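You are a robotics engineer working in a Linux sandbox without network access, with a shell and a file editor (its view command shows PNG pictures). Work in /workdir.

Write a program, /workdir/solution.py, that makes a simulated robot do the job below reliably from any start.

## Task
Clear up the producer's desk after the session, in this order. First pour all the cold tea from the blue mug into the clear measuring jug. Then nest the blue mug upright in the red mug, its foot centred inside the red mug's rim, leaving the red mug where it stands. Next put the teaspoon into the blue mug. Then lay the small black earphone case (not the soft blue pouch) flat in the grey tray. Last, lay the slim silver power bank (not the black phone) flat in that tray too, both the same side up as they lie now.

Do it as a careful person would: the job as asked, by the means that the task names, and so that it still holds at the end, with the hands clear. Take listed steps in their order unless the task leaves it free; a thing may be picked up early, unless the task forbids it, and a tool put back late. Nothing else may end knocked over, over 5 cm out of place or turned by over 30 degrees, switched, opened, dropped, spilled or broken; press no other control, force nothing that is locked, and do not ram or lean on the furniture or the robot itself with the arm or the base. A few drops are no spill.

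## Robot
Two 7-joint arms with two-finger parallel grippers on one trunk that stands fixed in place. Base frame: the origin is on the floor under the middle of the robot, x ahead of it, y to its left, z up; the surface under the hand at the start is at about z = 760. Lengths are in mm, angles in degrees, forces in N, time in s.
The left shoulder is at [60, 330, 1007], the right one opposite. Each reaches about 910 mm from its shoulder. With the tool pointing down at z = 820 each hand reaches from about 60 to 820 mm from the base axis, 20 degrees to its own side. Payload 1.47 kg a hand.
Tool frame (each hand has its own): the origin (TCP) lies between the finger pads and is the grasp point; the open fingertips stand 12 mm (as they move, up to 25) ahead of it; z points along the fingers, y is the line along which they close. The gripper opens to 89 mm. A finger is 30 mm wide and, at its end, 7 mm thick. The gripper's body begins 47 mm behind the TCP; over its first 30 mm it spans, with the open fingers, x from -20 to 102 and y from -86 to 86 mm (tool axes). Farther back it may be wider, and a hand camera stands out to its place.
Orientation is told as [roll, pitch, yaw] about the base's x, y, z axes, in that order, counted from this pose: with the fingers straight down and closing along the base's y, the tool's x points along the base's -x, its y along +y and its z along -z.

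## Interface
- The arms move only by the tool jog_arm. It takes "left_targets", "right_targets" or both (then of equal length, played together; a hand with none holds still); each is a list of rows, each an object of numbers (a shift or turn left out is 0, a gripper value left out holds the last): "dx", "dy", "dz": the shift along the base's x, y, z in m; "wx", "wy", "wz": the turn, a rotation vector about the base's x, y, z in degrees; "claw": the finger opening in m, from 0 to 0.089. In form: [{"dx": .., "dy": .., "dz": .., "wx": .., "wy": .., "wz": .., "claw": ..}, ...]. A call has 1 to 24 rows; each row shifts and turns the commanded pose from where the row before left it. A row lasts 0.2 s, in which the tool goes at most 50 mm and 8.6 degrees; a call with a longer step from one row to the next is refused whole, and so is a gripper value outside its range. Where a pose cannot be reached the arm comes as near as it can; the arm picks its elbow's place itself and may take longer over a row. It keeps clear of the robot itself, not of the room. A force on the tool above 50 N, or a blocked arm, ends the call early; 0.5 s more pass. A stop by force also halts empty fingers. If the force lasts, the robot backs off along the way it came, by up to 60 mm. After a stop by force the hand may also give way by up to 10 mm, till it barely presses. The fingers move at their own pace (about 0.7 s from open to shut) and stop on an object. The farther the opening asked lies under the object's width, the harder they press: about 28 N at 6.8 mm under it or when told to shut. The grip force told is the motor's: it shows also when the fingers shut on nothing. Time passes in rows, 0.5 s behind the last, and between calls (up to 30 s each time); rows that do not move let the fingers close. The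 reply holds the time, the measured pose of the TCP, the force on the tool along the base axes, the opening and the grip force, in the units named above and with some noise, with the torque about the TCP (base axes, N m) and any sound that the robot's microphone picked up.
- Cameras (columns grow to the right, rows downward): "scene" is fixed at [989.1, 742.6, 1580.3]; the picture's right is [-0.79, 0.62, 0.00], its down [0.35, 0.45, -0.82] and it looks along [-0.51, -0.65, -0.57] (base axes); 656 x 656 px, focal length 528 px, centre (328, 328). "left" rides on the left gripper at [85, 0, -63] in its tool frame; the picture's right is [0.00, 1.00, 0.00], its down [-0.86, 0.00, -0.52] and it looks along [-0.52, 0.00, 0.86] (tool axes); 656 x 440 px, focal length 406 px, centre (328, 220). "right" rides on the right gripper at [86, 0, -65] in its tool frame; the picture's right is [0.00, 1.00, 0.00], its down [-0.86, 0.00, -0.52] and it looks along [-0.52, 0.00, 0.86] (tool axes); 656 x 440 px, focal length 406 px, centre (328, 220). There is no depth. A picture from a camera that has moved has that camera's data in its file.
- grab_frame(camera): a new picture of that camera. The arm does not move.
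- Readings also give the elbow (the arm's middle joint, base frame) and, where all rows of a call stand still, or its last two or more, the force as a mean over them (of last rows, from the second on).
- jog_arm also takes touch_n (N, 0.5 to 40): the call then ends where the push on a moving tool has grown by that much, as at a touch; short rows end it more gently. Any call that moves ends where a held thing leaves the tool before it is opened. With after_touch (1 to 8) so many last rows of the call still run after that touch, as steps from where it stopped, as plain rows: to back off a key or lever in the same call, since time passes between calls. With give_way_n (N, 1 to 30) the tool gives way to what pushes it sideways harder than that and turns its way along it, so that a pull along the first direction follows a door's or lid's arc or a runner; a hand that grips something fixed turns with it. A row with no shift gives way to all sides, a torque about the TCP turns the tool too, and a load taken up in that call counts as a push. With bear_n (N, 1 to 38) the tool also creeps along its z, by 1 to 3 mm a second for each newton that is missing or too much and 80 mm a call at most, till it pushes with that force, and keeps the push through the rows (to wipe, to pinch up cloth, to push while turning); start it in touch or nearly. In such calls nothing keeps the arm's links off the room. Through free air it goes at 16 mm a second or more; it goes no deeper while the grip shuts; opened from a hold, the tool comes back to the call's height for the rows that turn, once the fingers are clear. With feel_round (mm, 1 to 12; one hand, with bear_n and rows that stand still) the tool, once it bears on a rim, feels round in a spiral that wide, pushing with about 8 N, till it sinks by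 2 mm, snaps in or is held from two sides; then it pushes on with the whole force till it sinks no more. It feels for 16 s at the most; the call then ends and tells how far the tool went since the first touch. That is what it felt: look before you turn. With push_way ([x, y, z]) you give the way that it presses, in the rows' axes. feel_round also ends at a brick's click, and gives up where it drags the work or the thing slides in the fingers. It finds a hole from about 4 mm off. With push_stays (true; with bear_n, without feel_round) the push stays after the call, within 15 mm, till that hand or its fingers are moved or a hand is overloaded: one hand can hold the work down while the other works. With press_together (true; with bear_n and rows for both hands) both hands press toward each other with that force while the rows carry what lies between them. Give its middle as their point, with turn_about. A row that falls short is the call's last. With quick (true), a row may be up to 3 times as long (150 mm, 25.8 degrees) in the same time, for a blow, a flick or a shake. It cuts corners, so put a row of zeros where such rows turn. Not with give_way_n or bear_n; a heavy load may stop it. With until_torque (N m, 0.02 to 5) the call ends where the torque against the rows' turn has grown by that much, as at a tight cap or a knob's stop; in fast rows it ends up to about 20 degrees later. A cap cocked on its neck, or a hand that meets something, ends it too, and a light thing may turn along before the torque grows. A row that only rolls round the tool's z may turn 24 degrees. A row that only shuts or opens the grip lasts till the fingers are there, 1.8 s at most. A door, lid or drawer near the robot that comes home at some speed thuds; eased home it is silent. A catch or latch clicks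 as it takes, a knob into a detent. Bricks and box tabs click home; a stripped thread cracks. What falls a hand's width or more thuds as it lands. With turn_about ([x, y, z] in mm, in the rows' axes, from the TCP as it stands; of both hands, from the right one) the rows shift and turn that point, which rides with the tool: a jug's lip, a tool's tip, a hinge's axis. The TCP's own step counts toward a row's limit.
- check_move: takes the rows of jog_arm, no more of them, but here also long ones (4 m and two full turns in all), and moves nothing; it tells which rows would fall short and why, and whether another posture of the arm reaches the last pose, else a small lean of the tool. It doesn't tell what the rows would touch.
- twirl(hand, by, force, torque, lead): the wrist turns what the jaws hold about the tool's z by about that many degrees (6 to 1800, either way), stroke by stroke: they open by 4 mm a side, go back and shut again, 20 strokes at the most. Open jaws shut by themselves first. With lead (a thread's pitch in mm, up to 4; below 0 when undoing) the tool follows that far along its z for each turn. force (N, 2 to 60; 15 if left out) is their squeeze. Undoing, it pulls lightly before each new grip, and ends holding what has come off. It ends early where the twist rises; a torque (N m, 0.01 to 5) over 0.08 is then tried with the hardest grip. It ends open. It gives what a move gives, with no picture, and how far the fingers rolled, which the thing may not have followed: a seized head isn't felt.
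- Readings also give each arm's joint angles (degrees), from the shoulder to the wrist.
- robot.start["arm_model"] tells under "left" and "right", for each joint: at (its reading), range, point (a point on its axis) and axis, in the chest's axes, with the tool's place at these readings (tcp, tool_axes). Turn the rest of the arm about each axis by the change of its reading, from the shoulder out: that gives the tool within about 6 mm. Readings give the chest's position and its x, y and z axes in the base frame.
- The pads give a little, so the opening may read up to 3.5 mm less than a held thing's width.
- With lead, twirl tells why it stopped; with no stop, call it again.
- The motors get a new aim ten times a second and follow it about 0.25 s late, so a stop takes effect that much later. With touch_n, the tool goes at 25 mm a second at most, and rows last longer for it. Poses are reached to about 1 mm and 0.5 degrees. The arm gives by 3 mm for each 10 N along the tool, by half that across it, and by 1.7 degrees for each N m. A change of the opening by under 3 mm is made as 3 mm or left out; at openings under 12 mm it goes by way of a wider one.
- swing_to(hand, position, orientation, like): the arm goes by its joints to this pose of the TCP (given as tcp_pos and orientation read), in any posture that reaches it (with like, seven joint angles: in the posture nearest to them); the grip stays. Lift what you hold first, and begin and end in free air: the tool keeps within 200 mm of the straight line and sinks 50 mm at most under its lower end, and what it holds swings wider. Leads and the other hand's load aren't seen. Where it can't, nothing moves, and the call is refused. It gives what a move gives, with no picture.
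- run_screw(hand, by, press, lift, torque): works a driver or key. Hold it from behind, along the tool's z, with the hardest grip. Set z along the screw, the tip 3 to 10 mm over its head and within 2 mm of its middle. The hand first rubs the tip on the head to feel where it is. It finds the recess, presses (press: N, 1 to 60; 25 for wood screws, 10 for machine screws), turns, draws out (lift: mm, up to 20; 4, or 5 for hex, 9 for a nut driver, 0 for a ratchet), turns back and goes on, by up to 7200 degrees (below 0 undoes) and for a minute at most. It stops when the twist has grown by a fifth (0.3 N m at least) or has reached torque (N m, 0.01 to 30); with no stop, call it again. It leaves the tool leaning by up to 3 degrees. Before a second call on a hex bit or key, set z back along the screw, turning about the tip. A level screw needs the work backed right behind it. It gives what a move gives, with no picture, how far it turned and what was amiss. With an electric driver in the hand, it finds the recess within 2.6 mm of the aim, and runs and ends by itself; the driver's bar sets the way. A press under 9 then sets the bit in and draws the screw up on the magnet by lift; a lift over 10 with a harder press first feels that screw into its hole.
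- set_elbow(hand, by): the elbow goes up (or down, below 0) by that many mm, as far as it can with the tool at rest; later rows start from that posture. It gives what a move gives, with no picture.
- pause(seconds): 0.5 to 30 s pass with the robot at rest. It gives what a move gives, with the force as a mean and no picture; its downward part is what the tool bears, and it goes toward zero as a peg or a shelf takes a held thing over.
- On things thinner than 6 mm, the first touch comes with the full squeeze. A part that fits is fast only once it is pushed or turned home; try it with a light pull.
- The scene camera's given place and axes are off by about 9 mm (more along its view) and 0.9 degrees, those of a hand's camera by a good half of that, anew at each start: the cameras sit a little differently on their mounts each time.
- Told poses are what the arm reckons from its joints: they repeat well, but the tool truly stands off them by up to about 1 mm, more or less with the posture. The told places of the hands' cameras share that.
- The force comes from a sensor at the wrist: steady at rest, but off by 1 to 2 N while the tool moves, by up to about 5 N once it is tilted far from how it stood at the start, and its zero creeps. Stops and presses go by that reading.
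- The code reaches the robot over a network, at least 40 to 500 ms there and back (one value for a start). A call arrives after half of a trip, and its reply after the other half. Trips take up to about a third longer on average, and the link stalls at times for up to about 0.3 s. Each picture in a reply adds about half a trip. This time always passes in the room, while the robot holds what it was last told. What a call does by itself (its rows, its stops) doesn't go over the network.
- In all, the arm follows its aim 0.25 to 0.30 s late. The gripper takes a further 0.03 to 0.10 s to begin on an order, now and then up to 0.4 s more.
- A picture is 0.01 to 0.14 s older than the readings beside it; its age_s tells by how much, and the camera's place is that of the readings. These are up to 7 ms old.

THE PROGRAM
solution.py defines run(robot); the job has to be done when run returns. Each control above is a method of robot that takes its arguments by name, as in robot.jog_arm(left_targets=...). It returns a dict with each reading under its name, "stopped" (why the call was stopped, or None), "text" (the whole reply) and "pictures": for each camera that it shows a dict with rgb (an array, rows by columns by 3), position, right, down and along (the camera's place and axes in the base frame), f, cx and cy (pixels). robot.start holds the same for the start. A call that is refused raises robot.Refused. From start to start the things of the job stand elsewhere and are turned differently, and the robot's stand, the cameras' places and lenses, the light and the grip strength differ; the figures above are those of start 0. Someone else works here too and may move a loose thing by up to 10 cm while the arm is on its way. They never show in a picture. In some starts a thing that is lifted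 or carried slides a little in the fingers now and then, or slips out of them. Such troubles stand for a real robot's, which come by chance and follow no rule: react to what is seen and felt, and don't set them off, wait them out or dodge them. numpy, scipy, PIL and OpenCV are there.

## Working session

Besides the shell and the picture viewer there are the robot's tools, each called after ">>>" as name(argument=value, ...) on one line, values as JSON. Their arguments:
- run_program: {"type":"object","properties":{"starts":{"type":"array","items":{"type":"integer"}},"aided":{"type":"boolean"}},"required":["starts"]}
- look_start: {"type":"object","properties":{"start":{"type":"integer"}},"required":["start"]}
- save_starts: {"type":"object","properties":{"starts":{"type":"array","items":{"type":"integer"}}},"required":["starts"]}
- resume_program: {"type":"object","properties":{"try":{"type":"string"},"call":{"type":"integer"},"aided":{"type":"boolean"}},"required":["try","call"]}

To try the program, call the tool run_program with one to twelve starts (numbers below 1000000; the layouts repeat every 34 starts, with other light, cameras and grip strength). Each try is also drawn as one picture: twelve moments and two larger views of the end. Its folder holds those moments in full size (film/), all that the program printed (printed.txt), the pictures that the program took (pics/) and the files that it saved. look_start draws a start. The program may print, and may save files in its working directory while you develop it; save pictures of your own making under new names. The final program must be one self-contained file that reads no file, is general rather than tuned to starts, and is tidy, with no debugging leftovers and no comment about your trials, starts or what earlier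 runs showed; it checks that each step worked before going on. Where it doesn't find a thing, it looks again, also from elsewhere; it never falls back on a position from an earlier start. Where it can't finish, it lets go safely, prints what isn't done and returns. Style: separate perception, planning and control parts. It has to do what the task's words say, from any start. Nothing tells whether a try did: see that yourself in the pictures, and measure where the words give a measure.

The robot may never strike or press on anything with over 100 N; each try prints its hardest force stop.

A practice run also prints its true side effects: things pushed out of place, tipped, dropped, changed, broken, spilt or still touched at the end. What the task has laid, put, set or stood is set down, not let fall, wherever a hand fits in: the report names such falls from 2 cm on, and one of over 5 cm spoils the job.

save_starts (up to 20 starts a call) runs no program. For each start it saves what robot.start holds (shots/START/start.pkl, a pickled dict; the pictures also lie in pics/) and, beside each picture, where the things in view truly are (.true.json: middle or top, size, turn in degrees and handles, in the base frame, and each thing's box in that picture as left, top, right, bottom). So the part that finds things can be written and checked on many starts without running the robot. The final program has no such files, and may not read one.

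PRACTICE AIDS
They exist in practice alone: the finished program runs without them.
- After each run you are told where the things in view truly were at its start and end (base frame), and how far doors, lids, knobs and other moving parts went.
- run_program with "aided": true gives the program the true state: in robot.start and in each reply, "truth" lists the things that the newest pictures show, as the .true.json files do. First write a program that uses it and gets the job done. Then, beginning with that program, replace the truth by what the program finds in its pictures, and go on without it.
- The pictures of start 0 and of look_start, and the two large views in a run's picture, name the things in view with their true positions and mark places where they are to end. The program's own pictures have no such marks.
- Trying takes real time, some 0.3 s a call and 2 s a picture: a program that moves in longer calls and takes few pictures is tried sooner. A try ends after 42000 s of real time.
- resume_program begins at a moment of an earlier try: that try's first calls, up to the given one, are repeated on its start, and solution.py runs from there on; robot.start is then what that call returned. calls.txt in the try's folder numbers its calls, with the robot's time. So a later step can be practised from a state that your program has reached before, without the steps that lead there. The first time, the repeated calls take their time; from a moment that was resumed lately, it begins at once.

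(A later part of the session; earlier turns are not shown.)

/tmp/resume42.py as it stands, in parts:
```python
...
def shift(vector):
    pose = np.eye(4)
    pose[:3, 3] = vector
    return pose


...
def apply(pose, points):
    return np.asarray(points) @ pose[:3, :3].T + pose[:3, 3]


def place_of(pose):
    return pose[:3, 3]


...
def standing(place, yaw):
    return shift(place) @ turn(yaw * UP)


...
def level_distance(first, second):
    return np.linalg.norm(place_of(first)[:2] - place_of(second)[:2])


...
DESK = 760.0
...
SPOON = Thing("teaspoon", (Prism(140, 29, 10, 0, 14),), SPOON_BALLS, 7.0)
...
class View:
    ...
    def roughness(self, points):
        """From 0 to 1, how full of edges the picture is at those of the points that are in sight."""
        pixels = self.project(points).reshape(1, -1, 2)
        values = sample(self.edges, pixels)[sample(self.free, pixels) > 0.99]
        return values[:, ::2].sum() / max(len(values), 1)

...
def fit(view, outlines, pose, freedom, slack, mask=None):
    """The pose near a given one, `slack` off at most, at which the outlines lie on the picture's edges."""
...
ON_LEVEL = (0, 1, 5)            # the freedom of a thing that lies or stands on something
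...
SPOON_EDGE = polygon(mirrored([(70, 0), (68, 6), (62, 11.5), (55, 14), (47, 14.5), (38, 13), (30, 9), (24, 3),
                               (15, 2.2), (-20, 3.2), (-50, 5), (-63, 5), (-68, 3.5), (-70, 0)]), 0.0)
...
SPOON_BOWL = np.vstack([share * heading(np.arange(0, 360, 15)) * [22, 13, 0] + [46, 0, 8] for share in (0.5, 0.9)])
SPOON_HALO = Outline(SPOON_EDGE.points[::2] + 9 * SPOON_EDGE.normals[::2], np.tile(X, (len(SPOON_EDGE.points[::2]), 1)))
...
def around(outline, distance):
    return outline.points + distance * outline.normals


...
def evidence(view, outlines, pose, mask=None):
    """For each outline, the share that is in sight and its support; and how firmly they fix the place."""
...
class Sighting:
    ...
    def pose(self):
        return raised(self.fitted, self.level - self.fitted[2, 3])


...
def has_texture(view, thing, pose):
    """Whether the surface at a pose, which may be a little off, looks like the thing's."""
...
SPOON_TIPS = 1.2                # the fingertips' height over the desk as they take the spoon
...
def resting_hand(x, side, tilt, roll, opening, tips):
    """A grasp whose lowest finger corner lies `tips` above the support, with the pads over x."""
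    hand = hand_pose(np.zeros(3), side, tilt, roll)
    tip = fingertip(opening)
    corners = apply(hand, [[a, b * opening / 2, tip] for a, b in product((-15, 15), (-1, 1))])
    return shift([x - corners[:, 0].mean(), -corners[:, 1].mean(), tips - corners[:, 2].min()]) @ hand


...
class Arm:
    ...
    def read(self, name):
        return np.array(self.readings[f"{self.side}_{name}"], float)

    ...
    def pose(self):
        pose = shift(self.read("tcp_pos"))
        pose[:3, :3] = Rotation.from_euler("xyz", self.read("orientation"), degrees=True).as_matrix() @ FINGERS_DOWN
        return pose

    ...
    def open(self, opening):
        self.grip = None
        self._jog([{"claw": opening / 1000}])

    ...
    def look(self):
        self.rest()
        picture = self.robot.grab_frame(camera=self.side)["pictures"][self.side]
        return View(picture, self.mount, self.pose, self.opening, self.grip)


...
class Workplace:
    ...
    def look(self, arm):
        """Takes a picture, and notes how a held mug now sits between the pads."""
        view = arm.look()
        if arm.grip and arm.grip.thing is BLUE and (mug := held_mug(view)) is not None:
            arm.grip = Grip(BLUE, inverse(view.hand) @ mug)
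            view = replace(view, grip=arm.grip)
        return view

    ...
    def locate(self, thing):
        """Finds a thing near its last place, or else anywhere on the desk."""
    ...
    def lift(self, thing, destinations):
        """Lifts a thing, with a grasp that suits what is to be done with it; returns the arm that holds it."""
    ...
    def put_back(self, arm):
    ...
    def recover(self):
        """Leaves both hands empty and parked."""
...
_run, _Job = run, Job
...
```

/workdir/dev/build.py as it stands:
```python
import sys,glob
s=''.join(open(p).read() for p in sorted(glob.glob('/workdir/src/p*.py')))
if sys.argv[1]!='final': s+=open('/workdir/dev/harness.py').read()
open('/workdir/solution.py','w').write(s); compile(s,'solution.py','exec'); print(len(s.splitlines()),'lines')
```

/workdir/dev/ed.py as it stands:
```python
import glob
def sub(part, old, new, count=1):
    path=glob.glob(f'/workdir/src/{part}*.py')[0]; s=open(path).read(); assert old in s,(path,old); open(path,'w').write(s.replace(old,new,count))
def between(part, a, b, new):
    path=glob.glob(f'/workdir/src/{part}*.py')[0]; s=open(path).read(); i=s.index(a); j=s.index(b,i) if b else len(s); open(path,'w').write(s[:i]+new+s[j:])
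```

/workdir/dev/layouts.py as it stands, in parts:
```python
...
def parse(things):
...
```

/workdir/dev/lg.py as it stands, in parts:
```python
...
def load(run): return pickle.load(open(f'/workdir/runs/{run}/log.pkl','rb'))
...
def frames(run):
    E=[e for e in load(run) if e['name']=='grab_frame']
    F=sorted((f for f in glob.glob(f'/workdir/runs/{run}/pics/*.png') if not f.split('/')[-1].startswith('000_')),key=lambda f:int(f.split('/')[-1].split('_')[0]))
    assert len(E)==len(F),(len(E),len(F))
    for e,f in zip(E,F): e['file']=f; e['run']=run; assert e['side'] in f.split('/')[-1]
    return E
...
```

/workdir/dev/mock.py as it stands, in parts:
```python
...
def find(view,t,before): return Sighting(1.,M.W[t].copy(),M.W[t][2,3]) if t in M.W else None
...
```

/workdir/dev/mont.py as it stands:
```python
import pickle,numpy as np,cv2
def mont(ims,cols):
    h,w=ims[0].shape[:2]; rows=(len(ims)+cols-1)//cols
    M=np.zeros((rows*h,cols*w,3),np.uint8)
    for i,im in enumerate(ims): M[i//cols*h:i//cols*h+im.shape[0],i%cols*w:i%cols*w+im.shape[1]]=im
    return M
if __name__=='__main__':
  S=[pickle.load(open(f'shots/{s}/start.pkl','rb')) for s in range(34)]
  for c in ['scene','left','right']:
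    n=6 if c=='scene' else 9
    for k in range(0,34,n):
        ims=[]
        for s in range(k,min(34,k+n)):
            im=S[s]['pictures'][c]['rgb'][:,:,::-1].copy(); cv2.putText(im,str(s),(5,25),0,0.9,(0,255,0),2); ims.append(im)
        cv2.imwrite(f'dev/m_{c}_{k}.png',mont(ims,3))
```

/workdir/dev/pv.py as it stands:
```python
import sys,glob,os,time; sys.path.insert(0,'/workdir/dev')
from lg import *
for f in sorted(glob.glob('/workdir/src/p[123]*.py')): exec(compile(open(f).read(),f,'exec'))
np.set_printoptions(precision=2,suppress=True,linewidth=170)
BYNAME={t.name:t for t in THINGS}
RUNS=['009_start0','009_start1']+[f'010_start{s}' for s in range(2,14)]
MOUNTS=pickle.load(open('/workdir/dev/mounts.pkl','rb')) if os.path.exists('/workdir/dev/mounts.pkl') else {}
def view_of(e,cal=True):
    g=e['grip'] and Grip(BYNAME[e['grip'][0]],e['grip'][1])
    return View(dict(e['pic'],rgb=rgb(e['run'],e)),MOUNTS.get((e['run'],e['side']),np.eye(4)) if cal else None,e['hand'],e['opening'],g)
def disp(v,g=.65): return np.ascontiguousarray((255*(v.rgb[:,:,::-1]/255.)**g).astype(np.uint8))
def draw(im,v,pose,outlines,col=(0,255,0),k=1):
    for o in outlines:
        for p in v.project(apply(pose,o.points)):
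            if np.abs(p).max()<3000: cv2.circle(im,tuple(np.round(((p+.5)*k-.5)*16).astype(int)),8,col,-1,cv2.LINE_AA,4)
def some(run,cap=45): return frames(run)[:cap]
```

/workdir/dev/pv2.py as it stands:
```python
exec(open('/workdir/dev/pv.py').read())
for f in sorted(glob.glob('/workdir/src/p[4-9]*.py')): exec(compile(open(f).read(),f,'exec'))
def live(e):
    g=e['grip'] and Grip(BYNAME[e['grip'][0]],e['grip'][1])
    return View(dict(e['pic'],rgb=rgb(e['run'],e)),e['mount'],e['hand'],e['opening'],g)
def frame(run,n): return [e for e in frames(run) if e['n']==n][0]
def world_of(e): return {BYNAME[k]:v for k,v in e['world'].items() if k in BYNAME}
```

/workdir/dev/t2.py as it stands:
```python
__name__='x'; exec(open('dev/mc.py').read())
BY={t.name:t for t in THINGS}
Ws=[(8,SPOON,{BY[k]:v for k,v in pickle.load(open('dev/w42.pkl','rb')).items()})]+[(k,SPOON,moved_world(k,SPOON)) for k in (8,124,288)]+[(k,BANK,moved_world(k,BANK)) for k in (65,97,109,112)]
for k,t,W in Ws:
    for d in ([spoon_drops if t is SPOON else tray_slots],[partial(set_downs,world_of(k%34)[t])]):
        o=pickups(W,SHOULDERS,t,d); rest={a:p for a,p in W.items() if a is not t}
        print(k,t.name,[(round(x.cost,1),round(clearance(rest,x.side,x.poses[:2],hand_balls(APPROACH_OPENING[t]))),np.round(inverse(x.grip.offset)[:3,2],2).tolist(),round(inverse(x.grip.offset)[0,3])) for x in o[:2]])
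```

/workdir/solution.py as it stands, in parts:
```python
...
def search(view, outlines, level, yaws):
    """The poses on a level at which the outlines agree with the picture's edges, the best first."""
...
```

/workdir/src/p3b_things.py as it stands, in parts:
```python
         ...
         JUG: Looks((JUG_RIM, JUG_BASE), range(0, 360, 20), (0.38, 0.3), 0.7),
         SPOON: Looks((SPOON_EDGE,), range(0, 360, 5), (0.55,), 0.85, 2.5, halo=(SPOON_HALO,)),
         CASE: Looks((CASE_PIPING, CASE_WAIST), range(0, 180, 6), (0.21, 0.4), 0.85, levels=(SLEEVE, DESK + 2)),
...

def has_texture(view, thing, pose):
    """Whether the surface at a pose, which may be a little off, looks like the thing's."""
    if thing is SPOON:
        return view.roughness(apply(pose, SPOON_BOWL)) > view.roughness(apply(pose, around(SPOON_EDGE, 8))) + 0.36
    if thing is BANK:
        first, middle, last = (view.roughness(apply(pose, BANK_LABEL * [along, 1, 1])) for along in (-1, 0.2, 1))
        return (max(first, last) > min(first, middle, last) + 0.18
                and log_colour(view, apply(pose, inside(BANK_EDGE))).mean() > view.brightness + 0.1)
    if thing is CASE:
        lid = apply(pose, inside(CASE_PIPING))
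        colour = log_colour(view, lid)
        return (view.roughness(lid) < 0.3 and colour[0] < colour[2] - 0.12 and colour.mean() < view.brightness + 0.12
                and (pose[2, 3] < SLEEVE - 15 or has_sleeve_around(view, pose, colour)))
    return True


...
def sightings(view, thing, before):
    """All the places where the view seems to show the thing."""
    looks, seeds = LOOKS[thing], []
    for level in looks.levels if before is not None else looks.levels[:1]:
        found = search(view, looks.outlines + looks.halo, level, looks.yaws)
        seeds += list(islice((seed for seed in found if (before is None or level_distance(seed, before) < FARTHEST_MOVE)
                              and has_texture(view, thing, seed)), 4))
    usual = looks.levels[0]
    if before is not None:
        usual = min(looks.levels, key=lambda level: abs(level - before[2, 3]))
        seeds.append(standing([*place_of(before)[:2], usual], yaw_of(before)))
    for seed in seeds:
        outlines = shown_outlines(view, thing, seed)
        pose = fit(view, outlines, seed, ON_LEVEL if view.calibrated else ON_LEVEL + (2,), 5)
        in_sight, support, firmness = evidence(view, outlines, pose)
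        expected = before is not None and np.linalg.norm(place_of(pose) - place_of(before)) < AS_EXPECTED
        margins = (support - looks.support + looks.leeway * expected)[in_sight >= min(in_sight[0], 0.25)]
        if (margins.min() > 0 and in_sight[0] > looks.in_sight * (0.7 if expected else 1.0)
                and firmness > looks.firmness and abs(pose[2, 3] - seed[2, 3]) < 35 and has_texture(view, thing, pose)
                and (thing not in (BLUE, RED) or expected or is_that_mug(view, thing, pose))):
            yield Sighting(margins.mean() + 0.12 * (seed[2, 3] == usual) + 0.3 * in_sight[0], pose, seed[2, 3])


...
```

```bash
cd /workdir && export OMP_NUM_THREADS=1 && python dev/lg.py c 024_start42 8 50 | cut -c1-150; ls runs/024_start42/pics | head -30; python - <<'E'
import sys; sys.path.insert(0,'dev')
from lg import *
for e in load('024_start42'):
    if e['name']=='grab_frame':
        t=e['true'].get('teaspoon'); print(e['n'],e['stack'],t and (np.round(t[0][:3,3]),round(np.degrees(np.arctan2(t[0][1,0],t[0][0,0]))),t[1]))
E
```

```text
8 jog r 9 263.8 [427.9, -329.4, 964.5] J [4, -20, -4, 137, -1, 62, -54] el 1301 F [-0.1, 0.2, 0.1] g 34.1 
9 jog r 1 264.6 [427.4, -329.1, 951.3] J [5, -19, -4, 138, -2, 60, -54] el 1301 F [-0.3, 0.1, 0.1] g 34.1 
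10 pau r 0 265.7 [427.6, -329.0, 951.6] J [5, -19, -4, 138, -2, 60, -54] el 1301 F [-0.27, 0.13, 0.05] g 34.1 
12 jog r 1 266.9 [426.3, -330.8, 941.8] J [4, -18, -4, 140, -2, 59, -53] el 1302 F [-0.3, 0.0, -0.1] g 34.1 
13 jog r 4 268.3 [427.4, -330.0, 822.0] J [5, -4, -5, 149, -1, 36, -54] el 1303 F [-0.1, 0.0, -0.1] g 34.1 
14 pau r 0 269.3 [427.3, -330.0, 822.4] J [5, -4, -5, 149, -1, 36, -54] el 1303 F [-0.15, 0.03, -0.05] g 34.1 
16 jog r 1 270.4 [427.4, -331.0, 821.2] J [5, -4, -5, 149, -1, 35, -54] el 1303 F [-0.1, 0.1, 0.0] g 34.1 
17 jog r 1 271.2 [426.3, -330.0, 822.2] J [5, -5, -5, 149, 0, 35, -55] el 1303 F [-0.1, 0.2, 0.2] g 34.1 
18 jog r 8 273.4 [427.4, -331.1, 791.9] J [5, 1, -5, 150, 0, 29, -55] el 1299 F [-0.4, 0.2, -0.1] g 34.1 
19 jog r 12 276.0 [427.5, -331.0, 784.6] J [5, 2, -5, 150, 0, 28, -55] el 1298 F [-0.1, 0.2, 0.4] g 34.1 T
20 jog r 1 276.8 [427.5, -331.0, 785.4] J [5, 2, -5, 150, 0, 28, -55] el 1298 F [-0.3, 0.1, 0.1] g 34.1 
21 jog r 1 278.0 [427.5, -331.0, 785.3] J [5, 2, -5, 150, 0, 28, -55] el 1298 F [-0.2, 0.22, 0.0] g 7.9 
22 pau r 0 279.1 [427.5, -331.0, 785.3] J [5, 2, -5, 150, 0, 28, -55] el 1298 F [-0.24, 0.23, 0.01] g 7.9 
23 jog r 3 280.3 [427.4, -331.2, 811.8] J [5, -3, -5, 149, -1, 33, -55] el 1302 F [-0.1, 0.1, -0.5] g 7.9 
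25 jog r 7 282.4 [427.0, -331.5, 955.8] J [4, -19, -4, 138, -2, 61, -54] el 1301 F [-0.3, 0.1, -0.3] g 7.9 
26 jog r 8 284.6 [388.1, -288.7, 830.3] J [8, -13, 0, 156, -1, 37, -48] el 1304 F [-0.1, 0.1, -0.4] g 7.9 
27 jog r 9 287.1 [387.4, -289.7, 795.5] J [8, -6, -1, 157, 1, 29, -50] el 1304 F [-0.4, 0.4, -0.3] g 7.9 
28 jog r 19 290.0 [387.4, -289.4, 785.1] J [8, -4, -1, 157, 0, 27, -49] el 1303 F [-0.5, 0.2, 0.3] g 7.9 T
29 jog r 1 291.0 [387.4, -289.4, 785.1] J [8, -4, -1, 157, 0, 27, -49] el 1303 F [-0.24, 0.22, 0.07] g 21.6 
30 jog r 5 292.6 [387.6, -289.6, 831.2] J [8, -13, -1, 156, 0, 37, -49] el 1304 F [-0.2, 0.3, 0.1] g 21.6 
31 jog r 4 294.0 [386.9, -289.9, 963.3] J [8, -27, -1, 144, 0, 64, -49] el 1291 F [-0.1, 0.2, 0.1] g 21.6 
32 jog r 8 296.2 [341.7, -306.0, 1036.4] J [-3, -68, 5, 162, 10, 57, -12] el 1165 F [-0.2, 0.4, -0.7] g 21.6 
33 jog r 2 297.3 [338.0, -307.4, 1053.6] J [-5, -71, 6, 161, 10, 58, -9] el 1153 F [-0.2, 0.4, -0.7] g 21.6 
34 pau r 0 298.3 [338.0, -307.4, 1053.2] J [-5, -71, 6, 161, 10, 58, -9] el 1153 F [-0.28, 0.39, -0.63] g 21.6 
37 jog r 1 300.2 [338.0, -307.4, 1053.2] J [-5, -71, 6, 161, 10, 58, -9] el 1153 F [-0.26, 0.41, -0.63] g 33.6 
38 jog r 9 302.6 [386.8, -284.6, 955.9] J [4, -21, 9, 139, -6, 69, -37] el 1299 F [-0.1, -0.1, -0.1] g 33.6 
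39 jog r 2 303.6 [391.9, -283.4, 953.9] J [4, -17, 9, 135, -7, 73, -40] el 1303 F [-0.1, -0.1, -0.1] g 33.6 
40 jog r 3 304.9 [391.3, -282.3, 895.3] J [4, -12, 10, 141, -9, 63, -37] el 1304 F [-0.2, -0.1, 0.0] g 33.6 
41 pau r 0 305.9 [391.2, -282.4, 895.4] J [4, -12, 10, 141, -9, 62, -37] el 1304 F [-0.24, -0.1, 0.04] g 33.6 
43 jog r 1 307.0 [391.3, -284.6, 884.6] J [4, -11, 10, 142, -10, 61, -37] el 1304 F [-0.2, -0.1, 0.1] g 33.6 
44 jog r 3 308.2 [390.6, -284.4, 824.9] J [3, -3, 10, 146, -12, 50, -33] el 1303 F [-0.2, -0.1, 0.3] g 33.6 
45 pau r 0 309.3 [390.6, -284.3, 825.2] J [3, -4, 10, 146, -12, 50, -33] el 1303 F [-0.21, -0.03, 0.04] g 33.6 
47 jog r 1 310.3 [390.6, -284.3, 825.2] J [3, -4, 10, 146, -12, 50, -33] el 1303 F [-0.2, 0.0, 0.0] g 33.6 
48 jog r 1 311.1 [390.7, -285.4, 825.0] J [3, -4, 10, 146, -12, 50, -34] el 1303 F [-0.4, 0.1, -0.2] g 33.6 
49 jog r 8 313.3 [390.5, -285.4, 794.9] J [3, 1, 10, 147, -15, 44, -31] el 1299 F [0.1, 0.0, 0.0] g 33.6 
50 jog r 12 315.8 [391.1, -285.5, 787.5] J [3, 2, 10, 147, -16, 43, -30] el 1297 F [-0.2, -0.2, 0.4] g 33.6 T
191_right.json
191_right.png
197_right.json
197_right.png
202_right.json
202_right.png
224_right.json
224_right.png
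231_right.json
231_right.png
235_right.json
235_right.png
261_right.json
261_right.png
5 ['stow_spoon', 'take', 'locate'] (array([ 417., -345.,  760.]), -125, 0)
11 ['stow_spoon', 'take', 'lift', 'hover_over'] (array([ 417., -345.,  760.]), -125, 0)
15 ['stow_spoon', 'take', 'lift', 'hover_over'] (array([ 417., -345.,  760.]), -125, 0)
35 ['stow_spoon', 'take', 'locate'] (array([ 378., -303.,  760.]), -125, 0)
42 ['stow_spoon', 'take', 'lift', 'hover_over'] (array([ 378., -303.,  760.]), -125, 0)
46 ['stow_spoon', 'take', 'lift', 'hover_over'] (array([ 378., -303.,  760.]), -125, 0)
70 ['stow_spoon', 'spoon_is_in_mug'] (array([ 746., -284.,  914.]), -166, 65)
```

```bash
cd /workdir && export OMP_NUM_THREADS=1 && cat > /tmp/extra.py <<'E'
_Job.stow=lambda s,t:None; _Job.inspect=lambda s:None
def _spoon(s):
    global grasps
    s.locate(SPOON); s.put_back(s.lift(SPOON,[partial(set_downs,s.homes[SPOON])]))
    s.homes[SPOON]=standing([400,-480,DESK],-150)
    s.locate(SPOON); s.put_back(s.lift(SPOON,[partial(set_downs,s.homes[SPOON])]))
    for x,lean,roll in [(-18,15,9),(-18,30,0),(-18,30,-9),(-18,0,9),(-18,-30,0),(-18,-30,9),(-2,0,9),(-6,-30,0),(-6,-30,-9),(-42,0,0),(-42,0,9),(-42,30,0),(-42,30,9)]:
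        grasps=lambda t:[(0,resting_hand(x,side,-lean if side else lean,roll,7,SPOON_TIPS)) for side in (0,180)]
        try:
            s.locate(SPOON); a=s.lift(SPOON,[partial(set_downs,s.homes[SPOON])]); o=a.opening
            v=s.look(a); t=STATE['T'].get(SPOON); e=a.pose@a.grip.offset
            print('hold',x,lean,roll,'opening',o,t and (np.round(place_of(t[0])-place_of(e),1),t[1]))
            s.put_back(a)
        except Setback as e:
            print('hold',x,lean,roll,'FAILED',e); s.recover()
_Job.stow_spoon=_spoon
E
python dev/resume.py 023_start42 156 2 "$(cat /tmp/extra.py)"
```

```text
1970 lines
```

>>> resume_program(try="023_start42", call=156, aided=true)

```text
start 42: the program ran to its end; ended at 778 s after 423 calls; force stops 0; side effects: none; picture: runs/025_start42/film.png
truly, at the start (base frame, mm): mug middle [497.0, -487.0, 807.0], turned -5.0 degrees; measuring jug middle [567.0, -319.0, 832.0], turned 176.0 degrees; mug middle [730.0, -306.0, 807.0], turned -79.0 degrees; teaspoon middle [378.0, -305.0, 767.0], turned -124.0 degrees; earphone case middle [353.0, 419.0, 809.0], turned -94.0 degrees; drive tray top [480.0, -20.0, 763.0], turned -90.0 degrees; slim power bank middle [737.0, -95.0, 766.0], turned 110.0 degrees; drive tray middle [480.0, -20.0, 772.0], turned -90.0 degrees; mobile phone middle [475.0, 169.0, 764.0], turned -93.0 degrees
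truly, at the end (base frame, mm): mug middle [740.0, -300.0, 899.0], turned -41.0 degrees; measuring jug middle [567.0, -319.0, 832.0], turned 176.0 degrees; mug middle [730.0, -306.0, 807.0], turned -79.0 degrees; teaspoon middle [419.0, -506.0, 767.0], turned -152.0 degrees; earphone case middle [353.0, 419.0, 809.0], turned -94.0 degrees; drive tray top [480.0, -20.0, 763.0], turned -90.0 degrees; slim power bank middle [737.0, -95.0, 766.0], turned 110.0 degrees; soft pouch middle [487.0, 476.0, 809.0]; padded laptop sleeve middle [465.0, 447.0, 777.0], turned -89.0 degrees; right light bar middle [912.0, -542.0, 1091.0], turned -90.0 degrees
truly, parts that move: keyboard tray slides from 0 (shut) to 170 (open) mm: 0 at the start, 0 to 0 on the way, 0 at the end; headphone amplifier singer level knob turns from 0 (shut) to 270 (open) degrees: -0 at the start, -0 to -0 on the way, -0 at the end
hold -18 15 9 FAILED the fingers missed the teaspoon
  TRUTH moved teaspoon [ 402. -480.  760.] -> [ 400. -477.  760.] tilt 18 call 82 jog_arm
  miss teaspoon 99 hover_over
hold -18 30 0 FAILED the teaspoon is not where it was expected
hold -18 30 -9 opening 7.7 (array([4.7, 1.1, 0.8]), 18)
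hold -18 0 9 opening 6.7 (array([ 3. , -1.5, -0.2]), 18)
hold -18 -30 0 opening 6.7 (array([ 1.9, -0.5, -0.1]), 18)
  miss teaspoon 215 hover_over
hold -18 -30 9 FAILED the teaspoon is not where it was expected
hold -2 0 9 opening 6.7 (array([ 2.2, -0.4,  0.7]), 19)
hold -6 -30 0 opening 6.5 (array([ 1. , -0.7, -0.1]), 16)
  off teaspoon 7.0 merit 0.48 294 hover_over
hold -6 -30 -9 opening 6.0 (array([-4.2, -5.5,  0.3]), 22)
hold -42 0 0 opening 7.7 (array([ 3.2, -1.6,  0.3]), 30)
hold -42 0 9 FAILED the fingers missed the teaspoon
hold -42 30 0 FAILED the fingers missed the teaspoon
  TRUTH moved teaspoon [ 409. -487.  760.] -> [ 419. -506.  760.] tilt 5 call 392 jog_arm
hold -42 30 9 FAILED the fingers missed the teaspoon
The desk is cleared.
  steps [0, 0, 423, 423, 423, 423] tilts [0, 0, 0, 0] short None cpu 21
```

```bash
cd /workdir && export OMP_NUM_THREADS=1 && python dev/lg.py c 025_start42 66 86 | cut -c1-150; python - <<'E'
exec(open('dev/pv2.py').read())
E=[e for e in load('025_start42') if e['name']=='grab_frame']
F=sorted(glob.glob('runs/025_start42/pics/*.png'),key=lambda f:int(f.split('/')[-1].split('_')[0])); print(len(E),len(F),F[:3])
for e in E:
    t=e['true'].get('teaspoon'); print(e['n'],e['stack'][-1],t and (np.round(t[0][:3,3]),round(np.degrees(np.arctan2(t[0][1,0],t[0][0,0]))),t[1]),[f[1] and round(f[1][0],2) for f in e['finds'] if f[0]=='teaspoon'],end=' | ')
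E
```

```text
66 jog r 9 339.1 [413.6, -469.5, 915.9] J [-8, -7, -13, 132, -3, 64, -37] el 1304 F [-0.1, 0.1, 0.3] g 33.6 
67 jog r 3 340.3 [424.2, -469.8, 909.2] J [-7, 2, -12, 123, -5, 72, -44] el 1298 F [-0.3, 0.1, 0.4] g 33.6 
68 jog r 2 341.3 [424.4, -470.3, 885.2] J [-7, 4, -12, 124, -5, 68, -45] el 1295 F [-0.1, 0.0, 0.4] g 33.6 
69 pau r 0 342.4 [424.1, -470.3, 885.2] J [-7, 4, -12, 124, -5, 68, -45] el 1296 F [-0.19, 0.04, 0.22] g 33.6 
71 jog r 3 343.9 [422.5, -471.2, 838.0] J [-7, 8, -12, 128, -4, 60, -45] el 1289 F [0.0, 0.0, 0.2] g 33.6 
72 jog r 1 344.7 [422.7, -471.4, 824.4] J [-7, 10, -12, 129, -3, 58, -46] el 1287 F [0.0, -0.3, 0.2] g 33.6 
73 pau r 0 345.8 [422.7, -471.4, 824.4] J [-7, 10, -12, 129, -3, 58, -46] el 1287 F [-0.11, 0.05, 0.16] g 33.6 
75 jog r 1 346.8 [421.7, -471.1, 825.5] J [-7, 10, -12, 129, -4, 58, -45] el 1287 F [-0.1, 0.0, 0.0] g 33.6 
76 jog r 1 347.6 [422.6, -471.3, 825.7] J [-7, 10, -12, 129, -4, 58, -45] el 1287 F [-0.2, 0.1, 0.0] g 33.6 
77 jog r 8 349.8 [423.1, -471.4, 794.3] J [-8, 14, -11, 130, -3, 54, -45] el 1279 F [0.0, 0.2, 0.4] g 33.6 
78 jog r 12 351.8 [422.8, -471.3, 790.4] J [-8, 14, -11, 130, -3, 53, -45] el 1278 F [-0.3, 0.2, 0.8] g 33.6 T
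79 jog r 1 352.6 [422.0, -471.5, 791.7] J [-8, 14, -11, 130, -3, 53, -45] el 1279 F [0.0, 0.1, 0.3] g 33.6 
80 jog r 1 354.0 [422.8, -471.8, 792.8] J [-8, 14, -11, 130, -2, 53, -46] el 1279 F [-0.07, 0.39, 2.24] g 0.0 
81 pau r 0 355.1 [422.8, -471.9, 792.8] J [-8, 14, -11, 130, -2, 53, -46] el 1279 F [-0.01, 0.4, 3.08] g 0.0 
82 jog r 1 356.3 [422.9, -471.7, 791.7] J [-8, 14, -11, 130, -2, 53, -46] el 1279 F [-0.01, 0.16, 0.89] g 42.0 
83 jog r 7 358.3 [422.5, -471.7, 861.7] J [-8, 6, -12, 127, -4, 64, -46] el 1293 F [0.0, 0.1, -0.1] g 42.0 
84 jog r 4 359.8 [422.4, -471.8, 958.1] J [-7, -1, -11, 118, -5, 80, -46] el 1301 F [-0.2, 0.2, -0.3] g 42.0 
85 jog r 9 362.2 [530.0, -348.2, 1180.3] J [-5, -24, 2, 117, 2, 55, -1] el 1296 F [-0.3, 0.1, -0.7] g 42.0 
86 jog r 7 364.4 [363.2, -464.3, 1053.2] J [-19, -56, -4, 157, -6, 48, 4] el 1214 F [0.2, 0.0, -0.4] g 42.0 
52 52 ['runs/025_start42/pics/191_right.png', 'runs/025_start42/pics/197_right.png', 'runs/025_start42/pics/202_right.png']
5 locate (array([ 417., -345.,  760.]), -125, 0) [np.float64(0.68)] | 11 hover_over (array([ 417., -345.,  760.]), -125, 0) [np.float64(0.64)] | 15 hover_over (array([ 417., -345.,  760.]), -125, 0) [np.float64(0.61)] | 34 locate (array([ 379., -303.,  760.]), -124, 0) [np.float64(0.75)] | 41 hover_over (array([ 379., -303.,  760.]), -124, 0) [np.float64(0.63)] | 45 hover_over (array([ 379., -303.,  760.]), -124, 0) [np.float64(0.62)] | 63 locate (array([ 401., -479.,  760.]), -151, 0) [np.float64(0.71)] | 70 hover_over (array([ 401., -479.,  760.]), -151, 0) [np.float64(0.6)] | 74 hover_over (array([ 401., -479.,  760.]), -151, 0) [np.float64(0.63)] | 88 locate (array([ 400., -477.,  760.]), -149, 18) [np.float64(0.62)] | 95 hover_over (array([ 400., -477.,  760.]), -149, 18) [np.float64(0.39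)] | 99 hover_over (array([ 400., -477.,  760.]), -149, 18) [None] | 107 locate (array([ 400., -477.,  760.]), -149, 18) [np.float64(0.63)] | 113 hover_over (array([ 400., -477.,  760.]), -149, 18) [np.float64(0.4)] | 116 hover_over (array([ 400., -477.,  760.]), -149, 18) [np.float64(0.43)] | Traceback (most recent call last):
  File "<stdin>", line 5, in <module>
IndexError: list index out of range
```

```bash
cd /workdir && export OMP_NUM_THREADS=1 && python - <<'E'
exec(open('dev/ed.py').read())
between('p4','SPOON_HOLDS =','POUR_ANGLES =','')
between('p4','''    elif thing is SPOON:
        for (cost''','''                   resting_hand(x, side, -lean''','''    elif thing is SPOON:    # best leaning a little toward the bowl; only the neck stands high enough for a rolled hand
        holds = [*product([-18], (15, 30, 0, -30), [0]), *product([-4], (0, 30, -30), (0, -10, 10))]
        for (x, lean, roll), side in product(holds, (180, 0)):
            yield (9 * (lean != 15) + (x + 18) / 7 + abs(roll) / 2 + 1.5 * (side == 0),
''')
E
python dev/t2.py | head -8; python dev/mc.py s 0 340
sed -i 's/for x,lean,roll in \[.*\]:/for x,lean,roll in [(-18,30,0),(-18,0,0),(-18,-30,0),(-4,0,0),(-4,30,0),(-4,-30,0),(-4,0,10),(-4,0,-10),(-4,-30,10),(-4,30,-10)]:/' /tmp/extra.py; python dev/resume.py 023_start42 156 2 "$(cat /tmp/extra.py)"
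```

```text
8 teaspoon []
8 teaspoon [(np.float64(12.6), 15, [0.0, 0.0, -1.0], -4), (np.float64(14.4), 19, [0.0, -0.0, -1.0], -4)]
8 teaspoon []
8 teaspoon [(np.float64(18.6), 15, [-0.5, -0.0, -0.87], 8), (np.float64(19.4), 4, [-0.5, 0.0, -0.87], -6)]
124 teaspoon []
124 teaspoon []
288 teaspoon []
288 teaspoon [(np.float64(13.5), 11, [-0.5, 0.0, -0.87], 8), (np.float64(15.2), 11, [-0.5, -0.0, -0.87], 8)]
teaspoon 7 of 340 [8, 105, 123, 124, 130, 178, 288] [ 8.   9.6 11.1 15.1]
1969 lines
```

>>> resume_program(try="023_start42", call=156, aided=true)

```text
start 42: the program ran to its end; ended at 686 s after 355 calls; force stops 0; side effects: none; picture: runs/026_start42/film.png
truly, at the start (base frame, mm): mug middle [497.0, -487.0, 807.0], turned -5.0 degrees; measuring jug middle [567.0, -319.0, 832.0], turned 176.0 degrees; mug middle [730.0, -306.0, 807.0], turned -79.0 degrees; teaspoon middle [378.0, -305.0, 767.0], turned -124.0 degrees; earphone case middle [353.0, 419.0, 809.0], turned -94.0 degrees; drive tray top [480.0, -20.0, 763.0], turned -90.0 degrees; slim power bank middle [737.0, -95.0, 766.0], turned 110.0 degrees; drive tray middle [480.0, -20.0, 772.0], turned -90.0 degrees; mobile phone middle [475.0, 169.0, 764.0], turned -93.0 degrees
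truly, at the end (base frame, mm): mug middle [740.0, -300.0, 899.0], turned -41.0 degrees; measuring jug middle [567.0, -319.0, 832.0], turned 176.0 degrees; mug middle [730.0, -306.0, 807.0], turned -79.0 degrees; teaspoon middle [400.0, -481.0, 767.0], turned -147.0 degrees; earphone case middle [353.0, 419.0, 809.0], turned -94.0 degrees; drive tray top [480.0, -20.0, 763.0], turned -90.0 degrees; slim power bank middle [737.0, -95.0, 766.0], turned 110.0 degrees; soft pouch middle [487.0, 476.0, 809.0]; padded laptop sleeve middle [465.0, 447.0, 777.0], turned -89.0 degrees; right light bar middle [912.0, -542.0, 1091.0], turned -90.0 degrees
hold -18 30 0 opening 7.7 (array([3.8, 1.3, 0.7]), 0)
hold -18 0 0 opening 7.9 (array([ 1.2,  1.1, -0.5]), 0)
  miss teaspoon 139 hover_over
hold -18 -30 0 FAILED the teaspoon is not where it was expected
hold -4 0 0 opening 6.7 (array([ 1.6,  0.2, -0. ]), 0)
hold -4 30 0 opening 6.7 (array([3.6, 1.3, 0.3]), 0)
hold -4 -30 0 opening 6.0 (array([ 0.1, -0.2, -0.2]), 1)
hold -4 0 10 opening 7.2 (array([ 1.9, -0.1,  0. ]), 2)
hold -4 0 -10 opening 7.2 (array([2.1, 1.8, 0.7]), 1)
hold -4 -30 10 opening 6.0 (array([-1. , -0.9, -0.1]), 11)
  miss teaspoon 348 hover_over
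hold -4 30 -10 FAILED the teaspoon is not where it was expected
The desk is cleared.
  steps [0, 0, 355, 355, 355, 355] tilts [0, 0, 0, 0] short None cpu 17
```

```bash
cd /workdir && export OMP_NUM_THREADS=1 && cat > dev/t3.py <<'E'
exec(open('dev/pv2.py').read())
ims=[]
for run,n in [a.split(':') for a in sys.argv[1:]]:
    e=frame(run,int(n)); v=live(e); before=world_of(e)[SPOON]; true=e['true']['teaspoon']
    pose=fit(v,[SPOON_EDGE],before,ON_LEVEL,5)
    print(run,n,'tilt',true[1],evidence(v,[SPOON_EDGE],pose),'bowl %.2f around %.2f'%(v.roughness(apply(pose,SPOON_BOWL)),v.roughness(apply(pose,around(SPOON_EDGE,8)))),np.round(place_of(pose)-place_of(true[0]),1))
    im=disp(v); draw(im,v,pose,[SPOON_EDGE]); ims.append(im)
cv2.imwrite('dev/v.png',mont(ims,2))
E
python dev/t3.py 026_start42:139 026_start42:348 025_start42:99 025_start42:215
```

```text
026_start42 139 tilt 0 (array([0.75]), array([0.73]), np.float64(4.13216902873206)) bowl 0.57 around 0.23 [-0.2  0.2  0. ]
026_start42 348 tilt 13 (array([1.]), array([0.43]), np.float64(6.164628161861973)) bowl 0.67 around 0.21 [-3.  -3.5  0. ]
025_start42 99 tilt 18 (array([1.]), array([0.5]), np.float64(5.594835566751172)) bowl 0.63 around 0.28 [-5.  -2.1  0. ]
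025_start42 215 tilt 18 (array([0.74]), array([0.64]), np.float64(3.3352617325782403)) bowl 0.57 around 0.23 [-2.3  0.7  0. ]
```

View /workdir/dev/v.png

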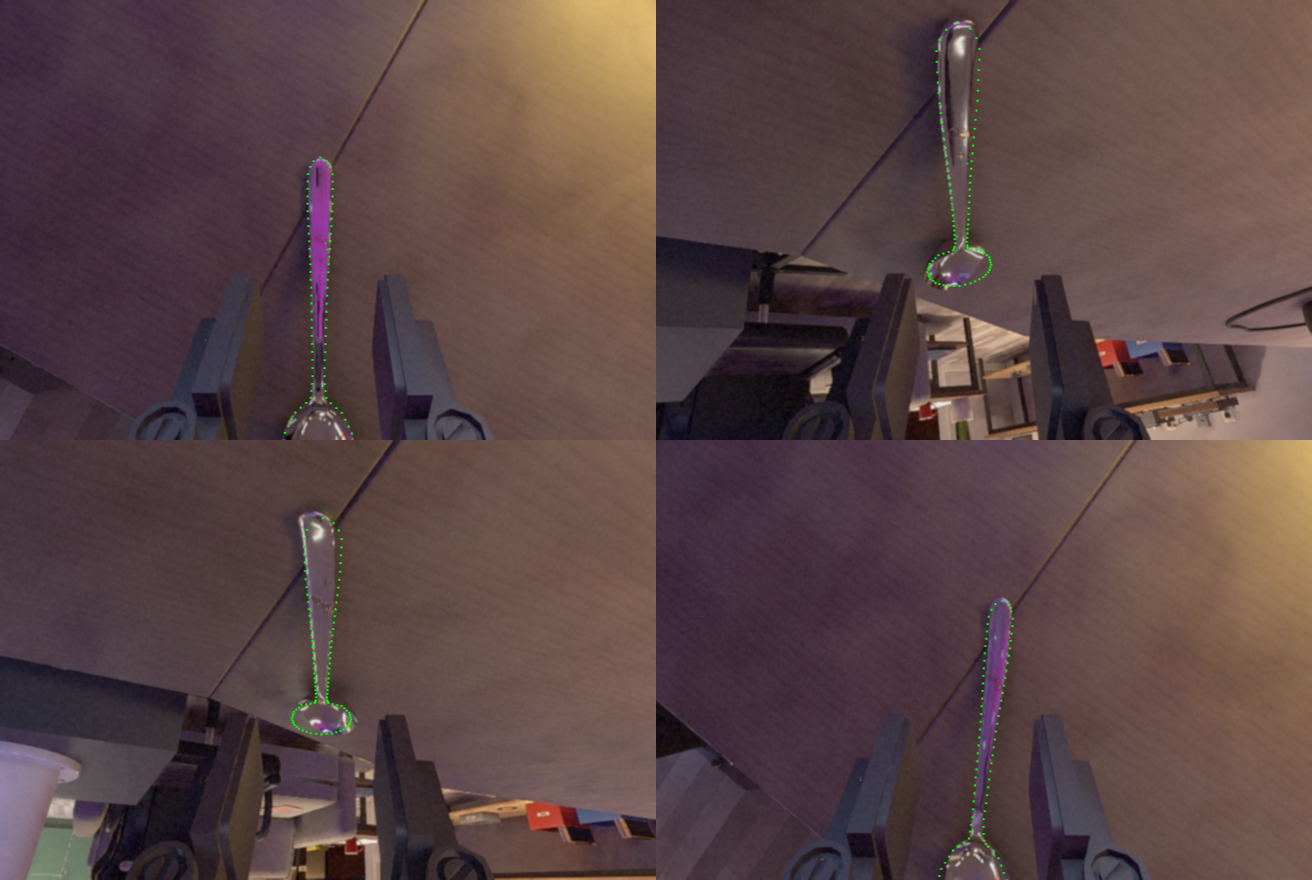

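```bash
cd /workdir && export OMP_NUM_THREADS=1 && python - <<'E'
exec(open('dev/ed.py').read())
sub('p3b','(0.55,), 0.85, 2.5, halo=(SPOON_HALO,))','(0.55,), 0.85, 2.5, leeway=0.14, halo=(SPOON_HALO,))')
sub('p3b','''def has_texture(view, thing, pose):''','''def has_texture(view, thing, pose, expected=False):''')
sub('p3b','''        return view.roughness(apply(pose, SPOON_BOWL)) > view.roughness(apply(pose, around(SPOON_EDGE, 8))) + 0.36
''','''        glints = view.roughness(apply(pose, SPOON_BOWL)) - view.roughness(apply(pose, around(SPOON_EDGE, 8)))
        return glints > (0.24 if expected else 0.36)
''')
sub('p3b','''                and firmness > looks.firmness and abs(pose[2, 3] - seed[2, 3]) < 35 and has_texture(view, thing, pose)
''','''                and firmness > looks.firmness and abs(pose[2, 3] - seed[2, 3]) < 35
                and has_texture(view, thing, pose, expected)
''')
E
cat > dev/t4.py <<'E'
exec(open('dev/pv2.py').read())
# expected spoon: real, and displaced priors (as if it had been moved)
rng=np.random.default_rng(0); bad=0;n=0;miss=0
for run in ('025_start42','026_start42'):
    for e in frames(run)[::3]:
        if e['grip'] or 'teaspoon' not in e['true']: continue
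        v=live(e); t=e['true']['teaspoon'][0]
        r=find(v,SPOON,t); miss+=r is None
        for d in ([40,0,0],[-40,0,0],[65,3,0],[-65,2,0],[*rng.uniform(-70,70,2),0]):
            b=t@shift(d); r=find(v,SPOON,b); n+=1
            if r and level_distance(r.pose,t)>10: bad+=1; print(run,e['n'],d,round(r.merit,2),round(level_distance(r.pose,t)))
print(n,bad,miss)
E
(python dev/t4.py > dev/o0.txt 2>&1; python dev/mock.py 0 34 >> dev/o0.txt 2>&1) & python dev/mock.py 34 110 > dev/o1.txt 2>&1; wait; cat dev/o0.txt dev/o1.txt
```

```text
135 0 0
31 calls 229 6s far 0 tw 117 {('lift', 'tray'): 6} [] 
36 calls 255 7s far 0 tw 118 {('lift', 'teaspoon'): 1} [] 
38 calls 256 7s far 0 tw 102 {('lift', 'tray'): 7} [] 
40 calls 295 8s far 0 tw 102 {} ['Setback: no way is in reach'] 
58 calls 260 7s far 0 tw 154 {('lift', 'tray'): 1} [] 
60 calls 256 7s far 0 tw 119 {('lift', 'red mug'): 5} [] 
63 calls 252 8s far 0 tw 102 {('hover_over', 'blue mug'): 2, ('lift', 'blue mug'): 2, ('lift', 'red mug'): 2, ('lift', 'teaspoon'): 7} [] 
72 calls 255 8s far 0 tw 102 {('lift', 'tray'): 5} [] 
89 calls 289 8s far 0 tw 117 {} ['Setback: no way is in reach'] 
99 calls 254 8s far 0 tw 117 {('hover_over', 'blue mug'): 5, ('hover_over', 'red mug'): 5, ('lift', 'blue mug'): 5, ('lift', 'red mug'): 5, ('lift', 'tray'): 2} [] 
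```

```bash
cd /workdir && python dev/build.py final && cat > dev/lint.py <<'E'
import ast,re,collections
s=open('/workdir/solution.py').read(); t=ast.parse(s)
words=collections.Counter(re.findall(r'[A-Za-z_]\w*',re.sub(r'""".*?"""|#[^\n]*','',s,flags=re.S)))
names=set()
for n in ast.walk(t):
    if isinstance(n,(ast.FunctionDef,ast.ClassDef)): names.add(n.name)
    if isinstance(n,(ast.Import,ast.ImportFrom)): names|={(a.asname or a.name) for a in n.names}
    if isinstance(n,ast.Name) and isinstance(n.ctx,ast.Store): names.add(n.id)
    if isinstance(n,ast.Attribute) and isinstance(n.ctx,ast.Store): names.add(n.attr)
    if isinstance(n,ast.arg): names.add(n.arg)
print('used once:',[n for n in names if words[n]<2]); print('long:',[i+1 for i,l in enumerate(s.splitlines()) if len(l)>120])
for f in ast.walk(t):
    if isinstance(f,ast.FunctionDef):
        used={n.id for n in ast.walk(f) if isinstance(n,ast.Name) and isinstance(n.ctx,ast.Load)}
        un=[a.arg for a in f.args.args if a.arg not in used and a.arg not in('self','_')]+[n.id for n in ast.walk(f) if isinstance(n,ast.Name) and isinstance(n.ctx,ast.Store) and n.id not in used and n.id!='_']
        if un: print(f.name,un)
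print([l for l in s.splitlines() if re.search(r'truth|open\(["\']|pickle|debug',l)])
E
python dev/lint.py; cp solution.py dev/final_027.py
```

```text
1881 lines
used once: ['__post_init__']
long: []
[]
```

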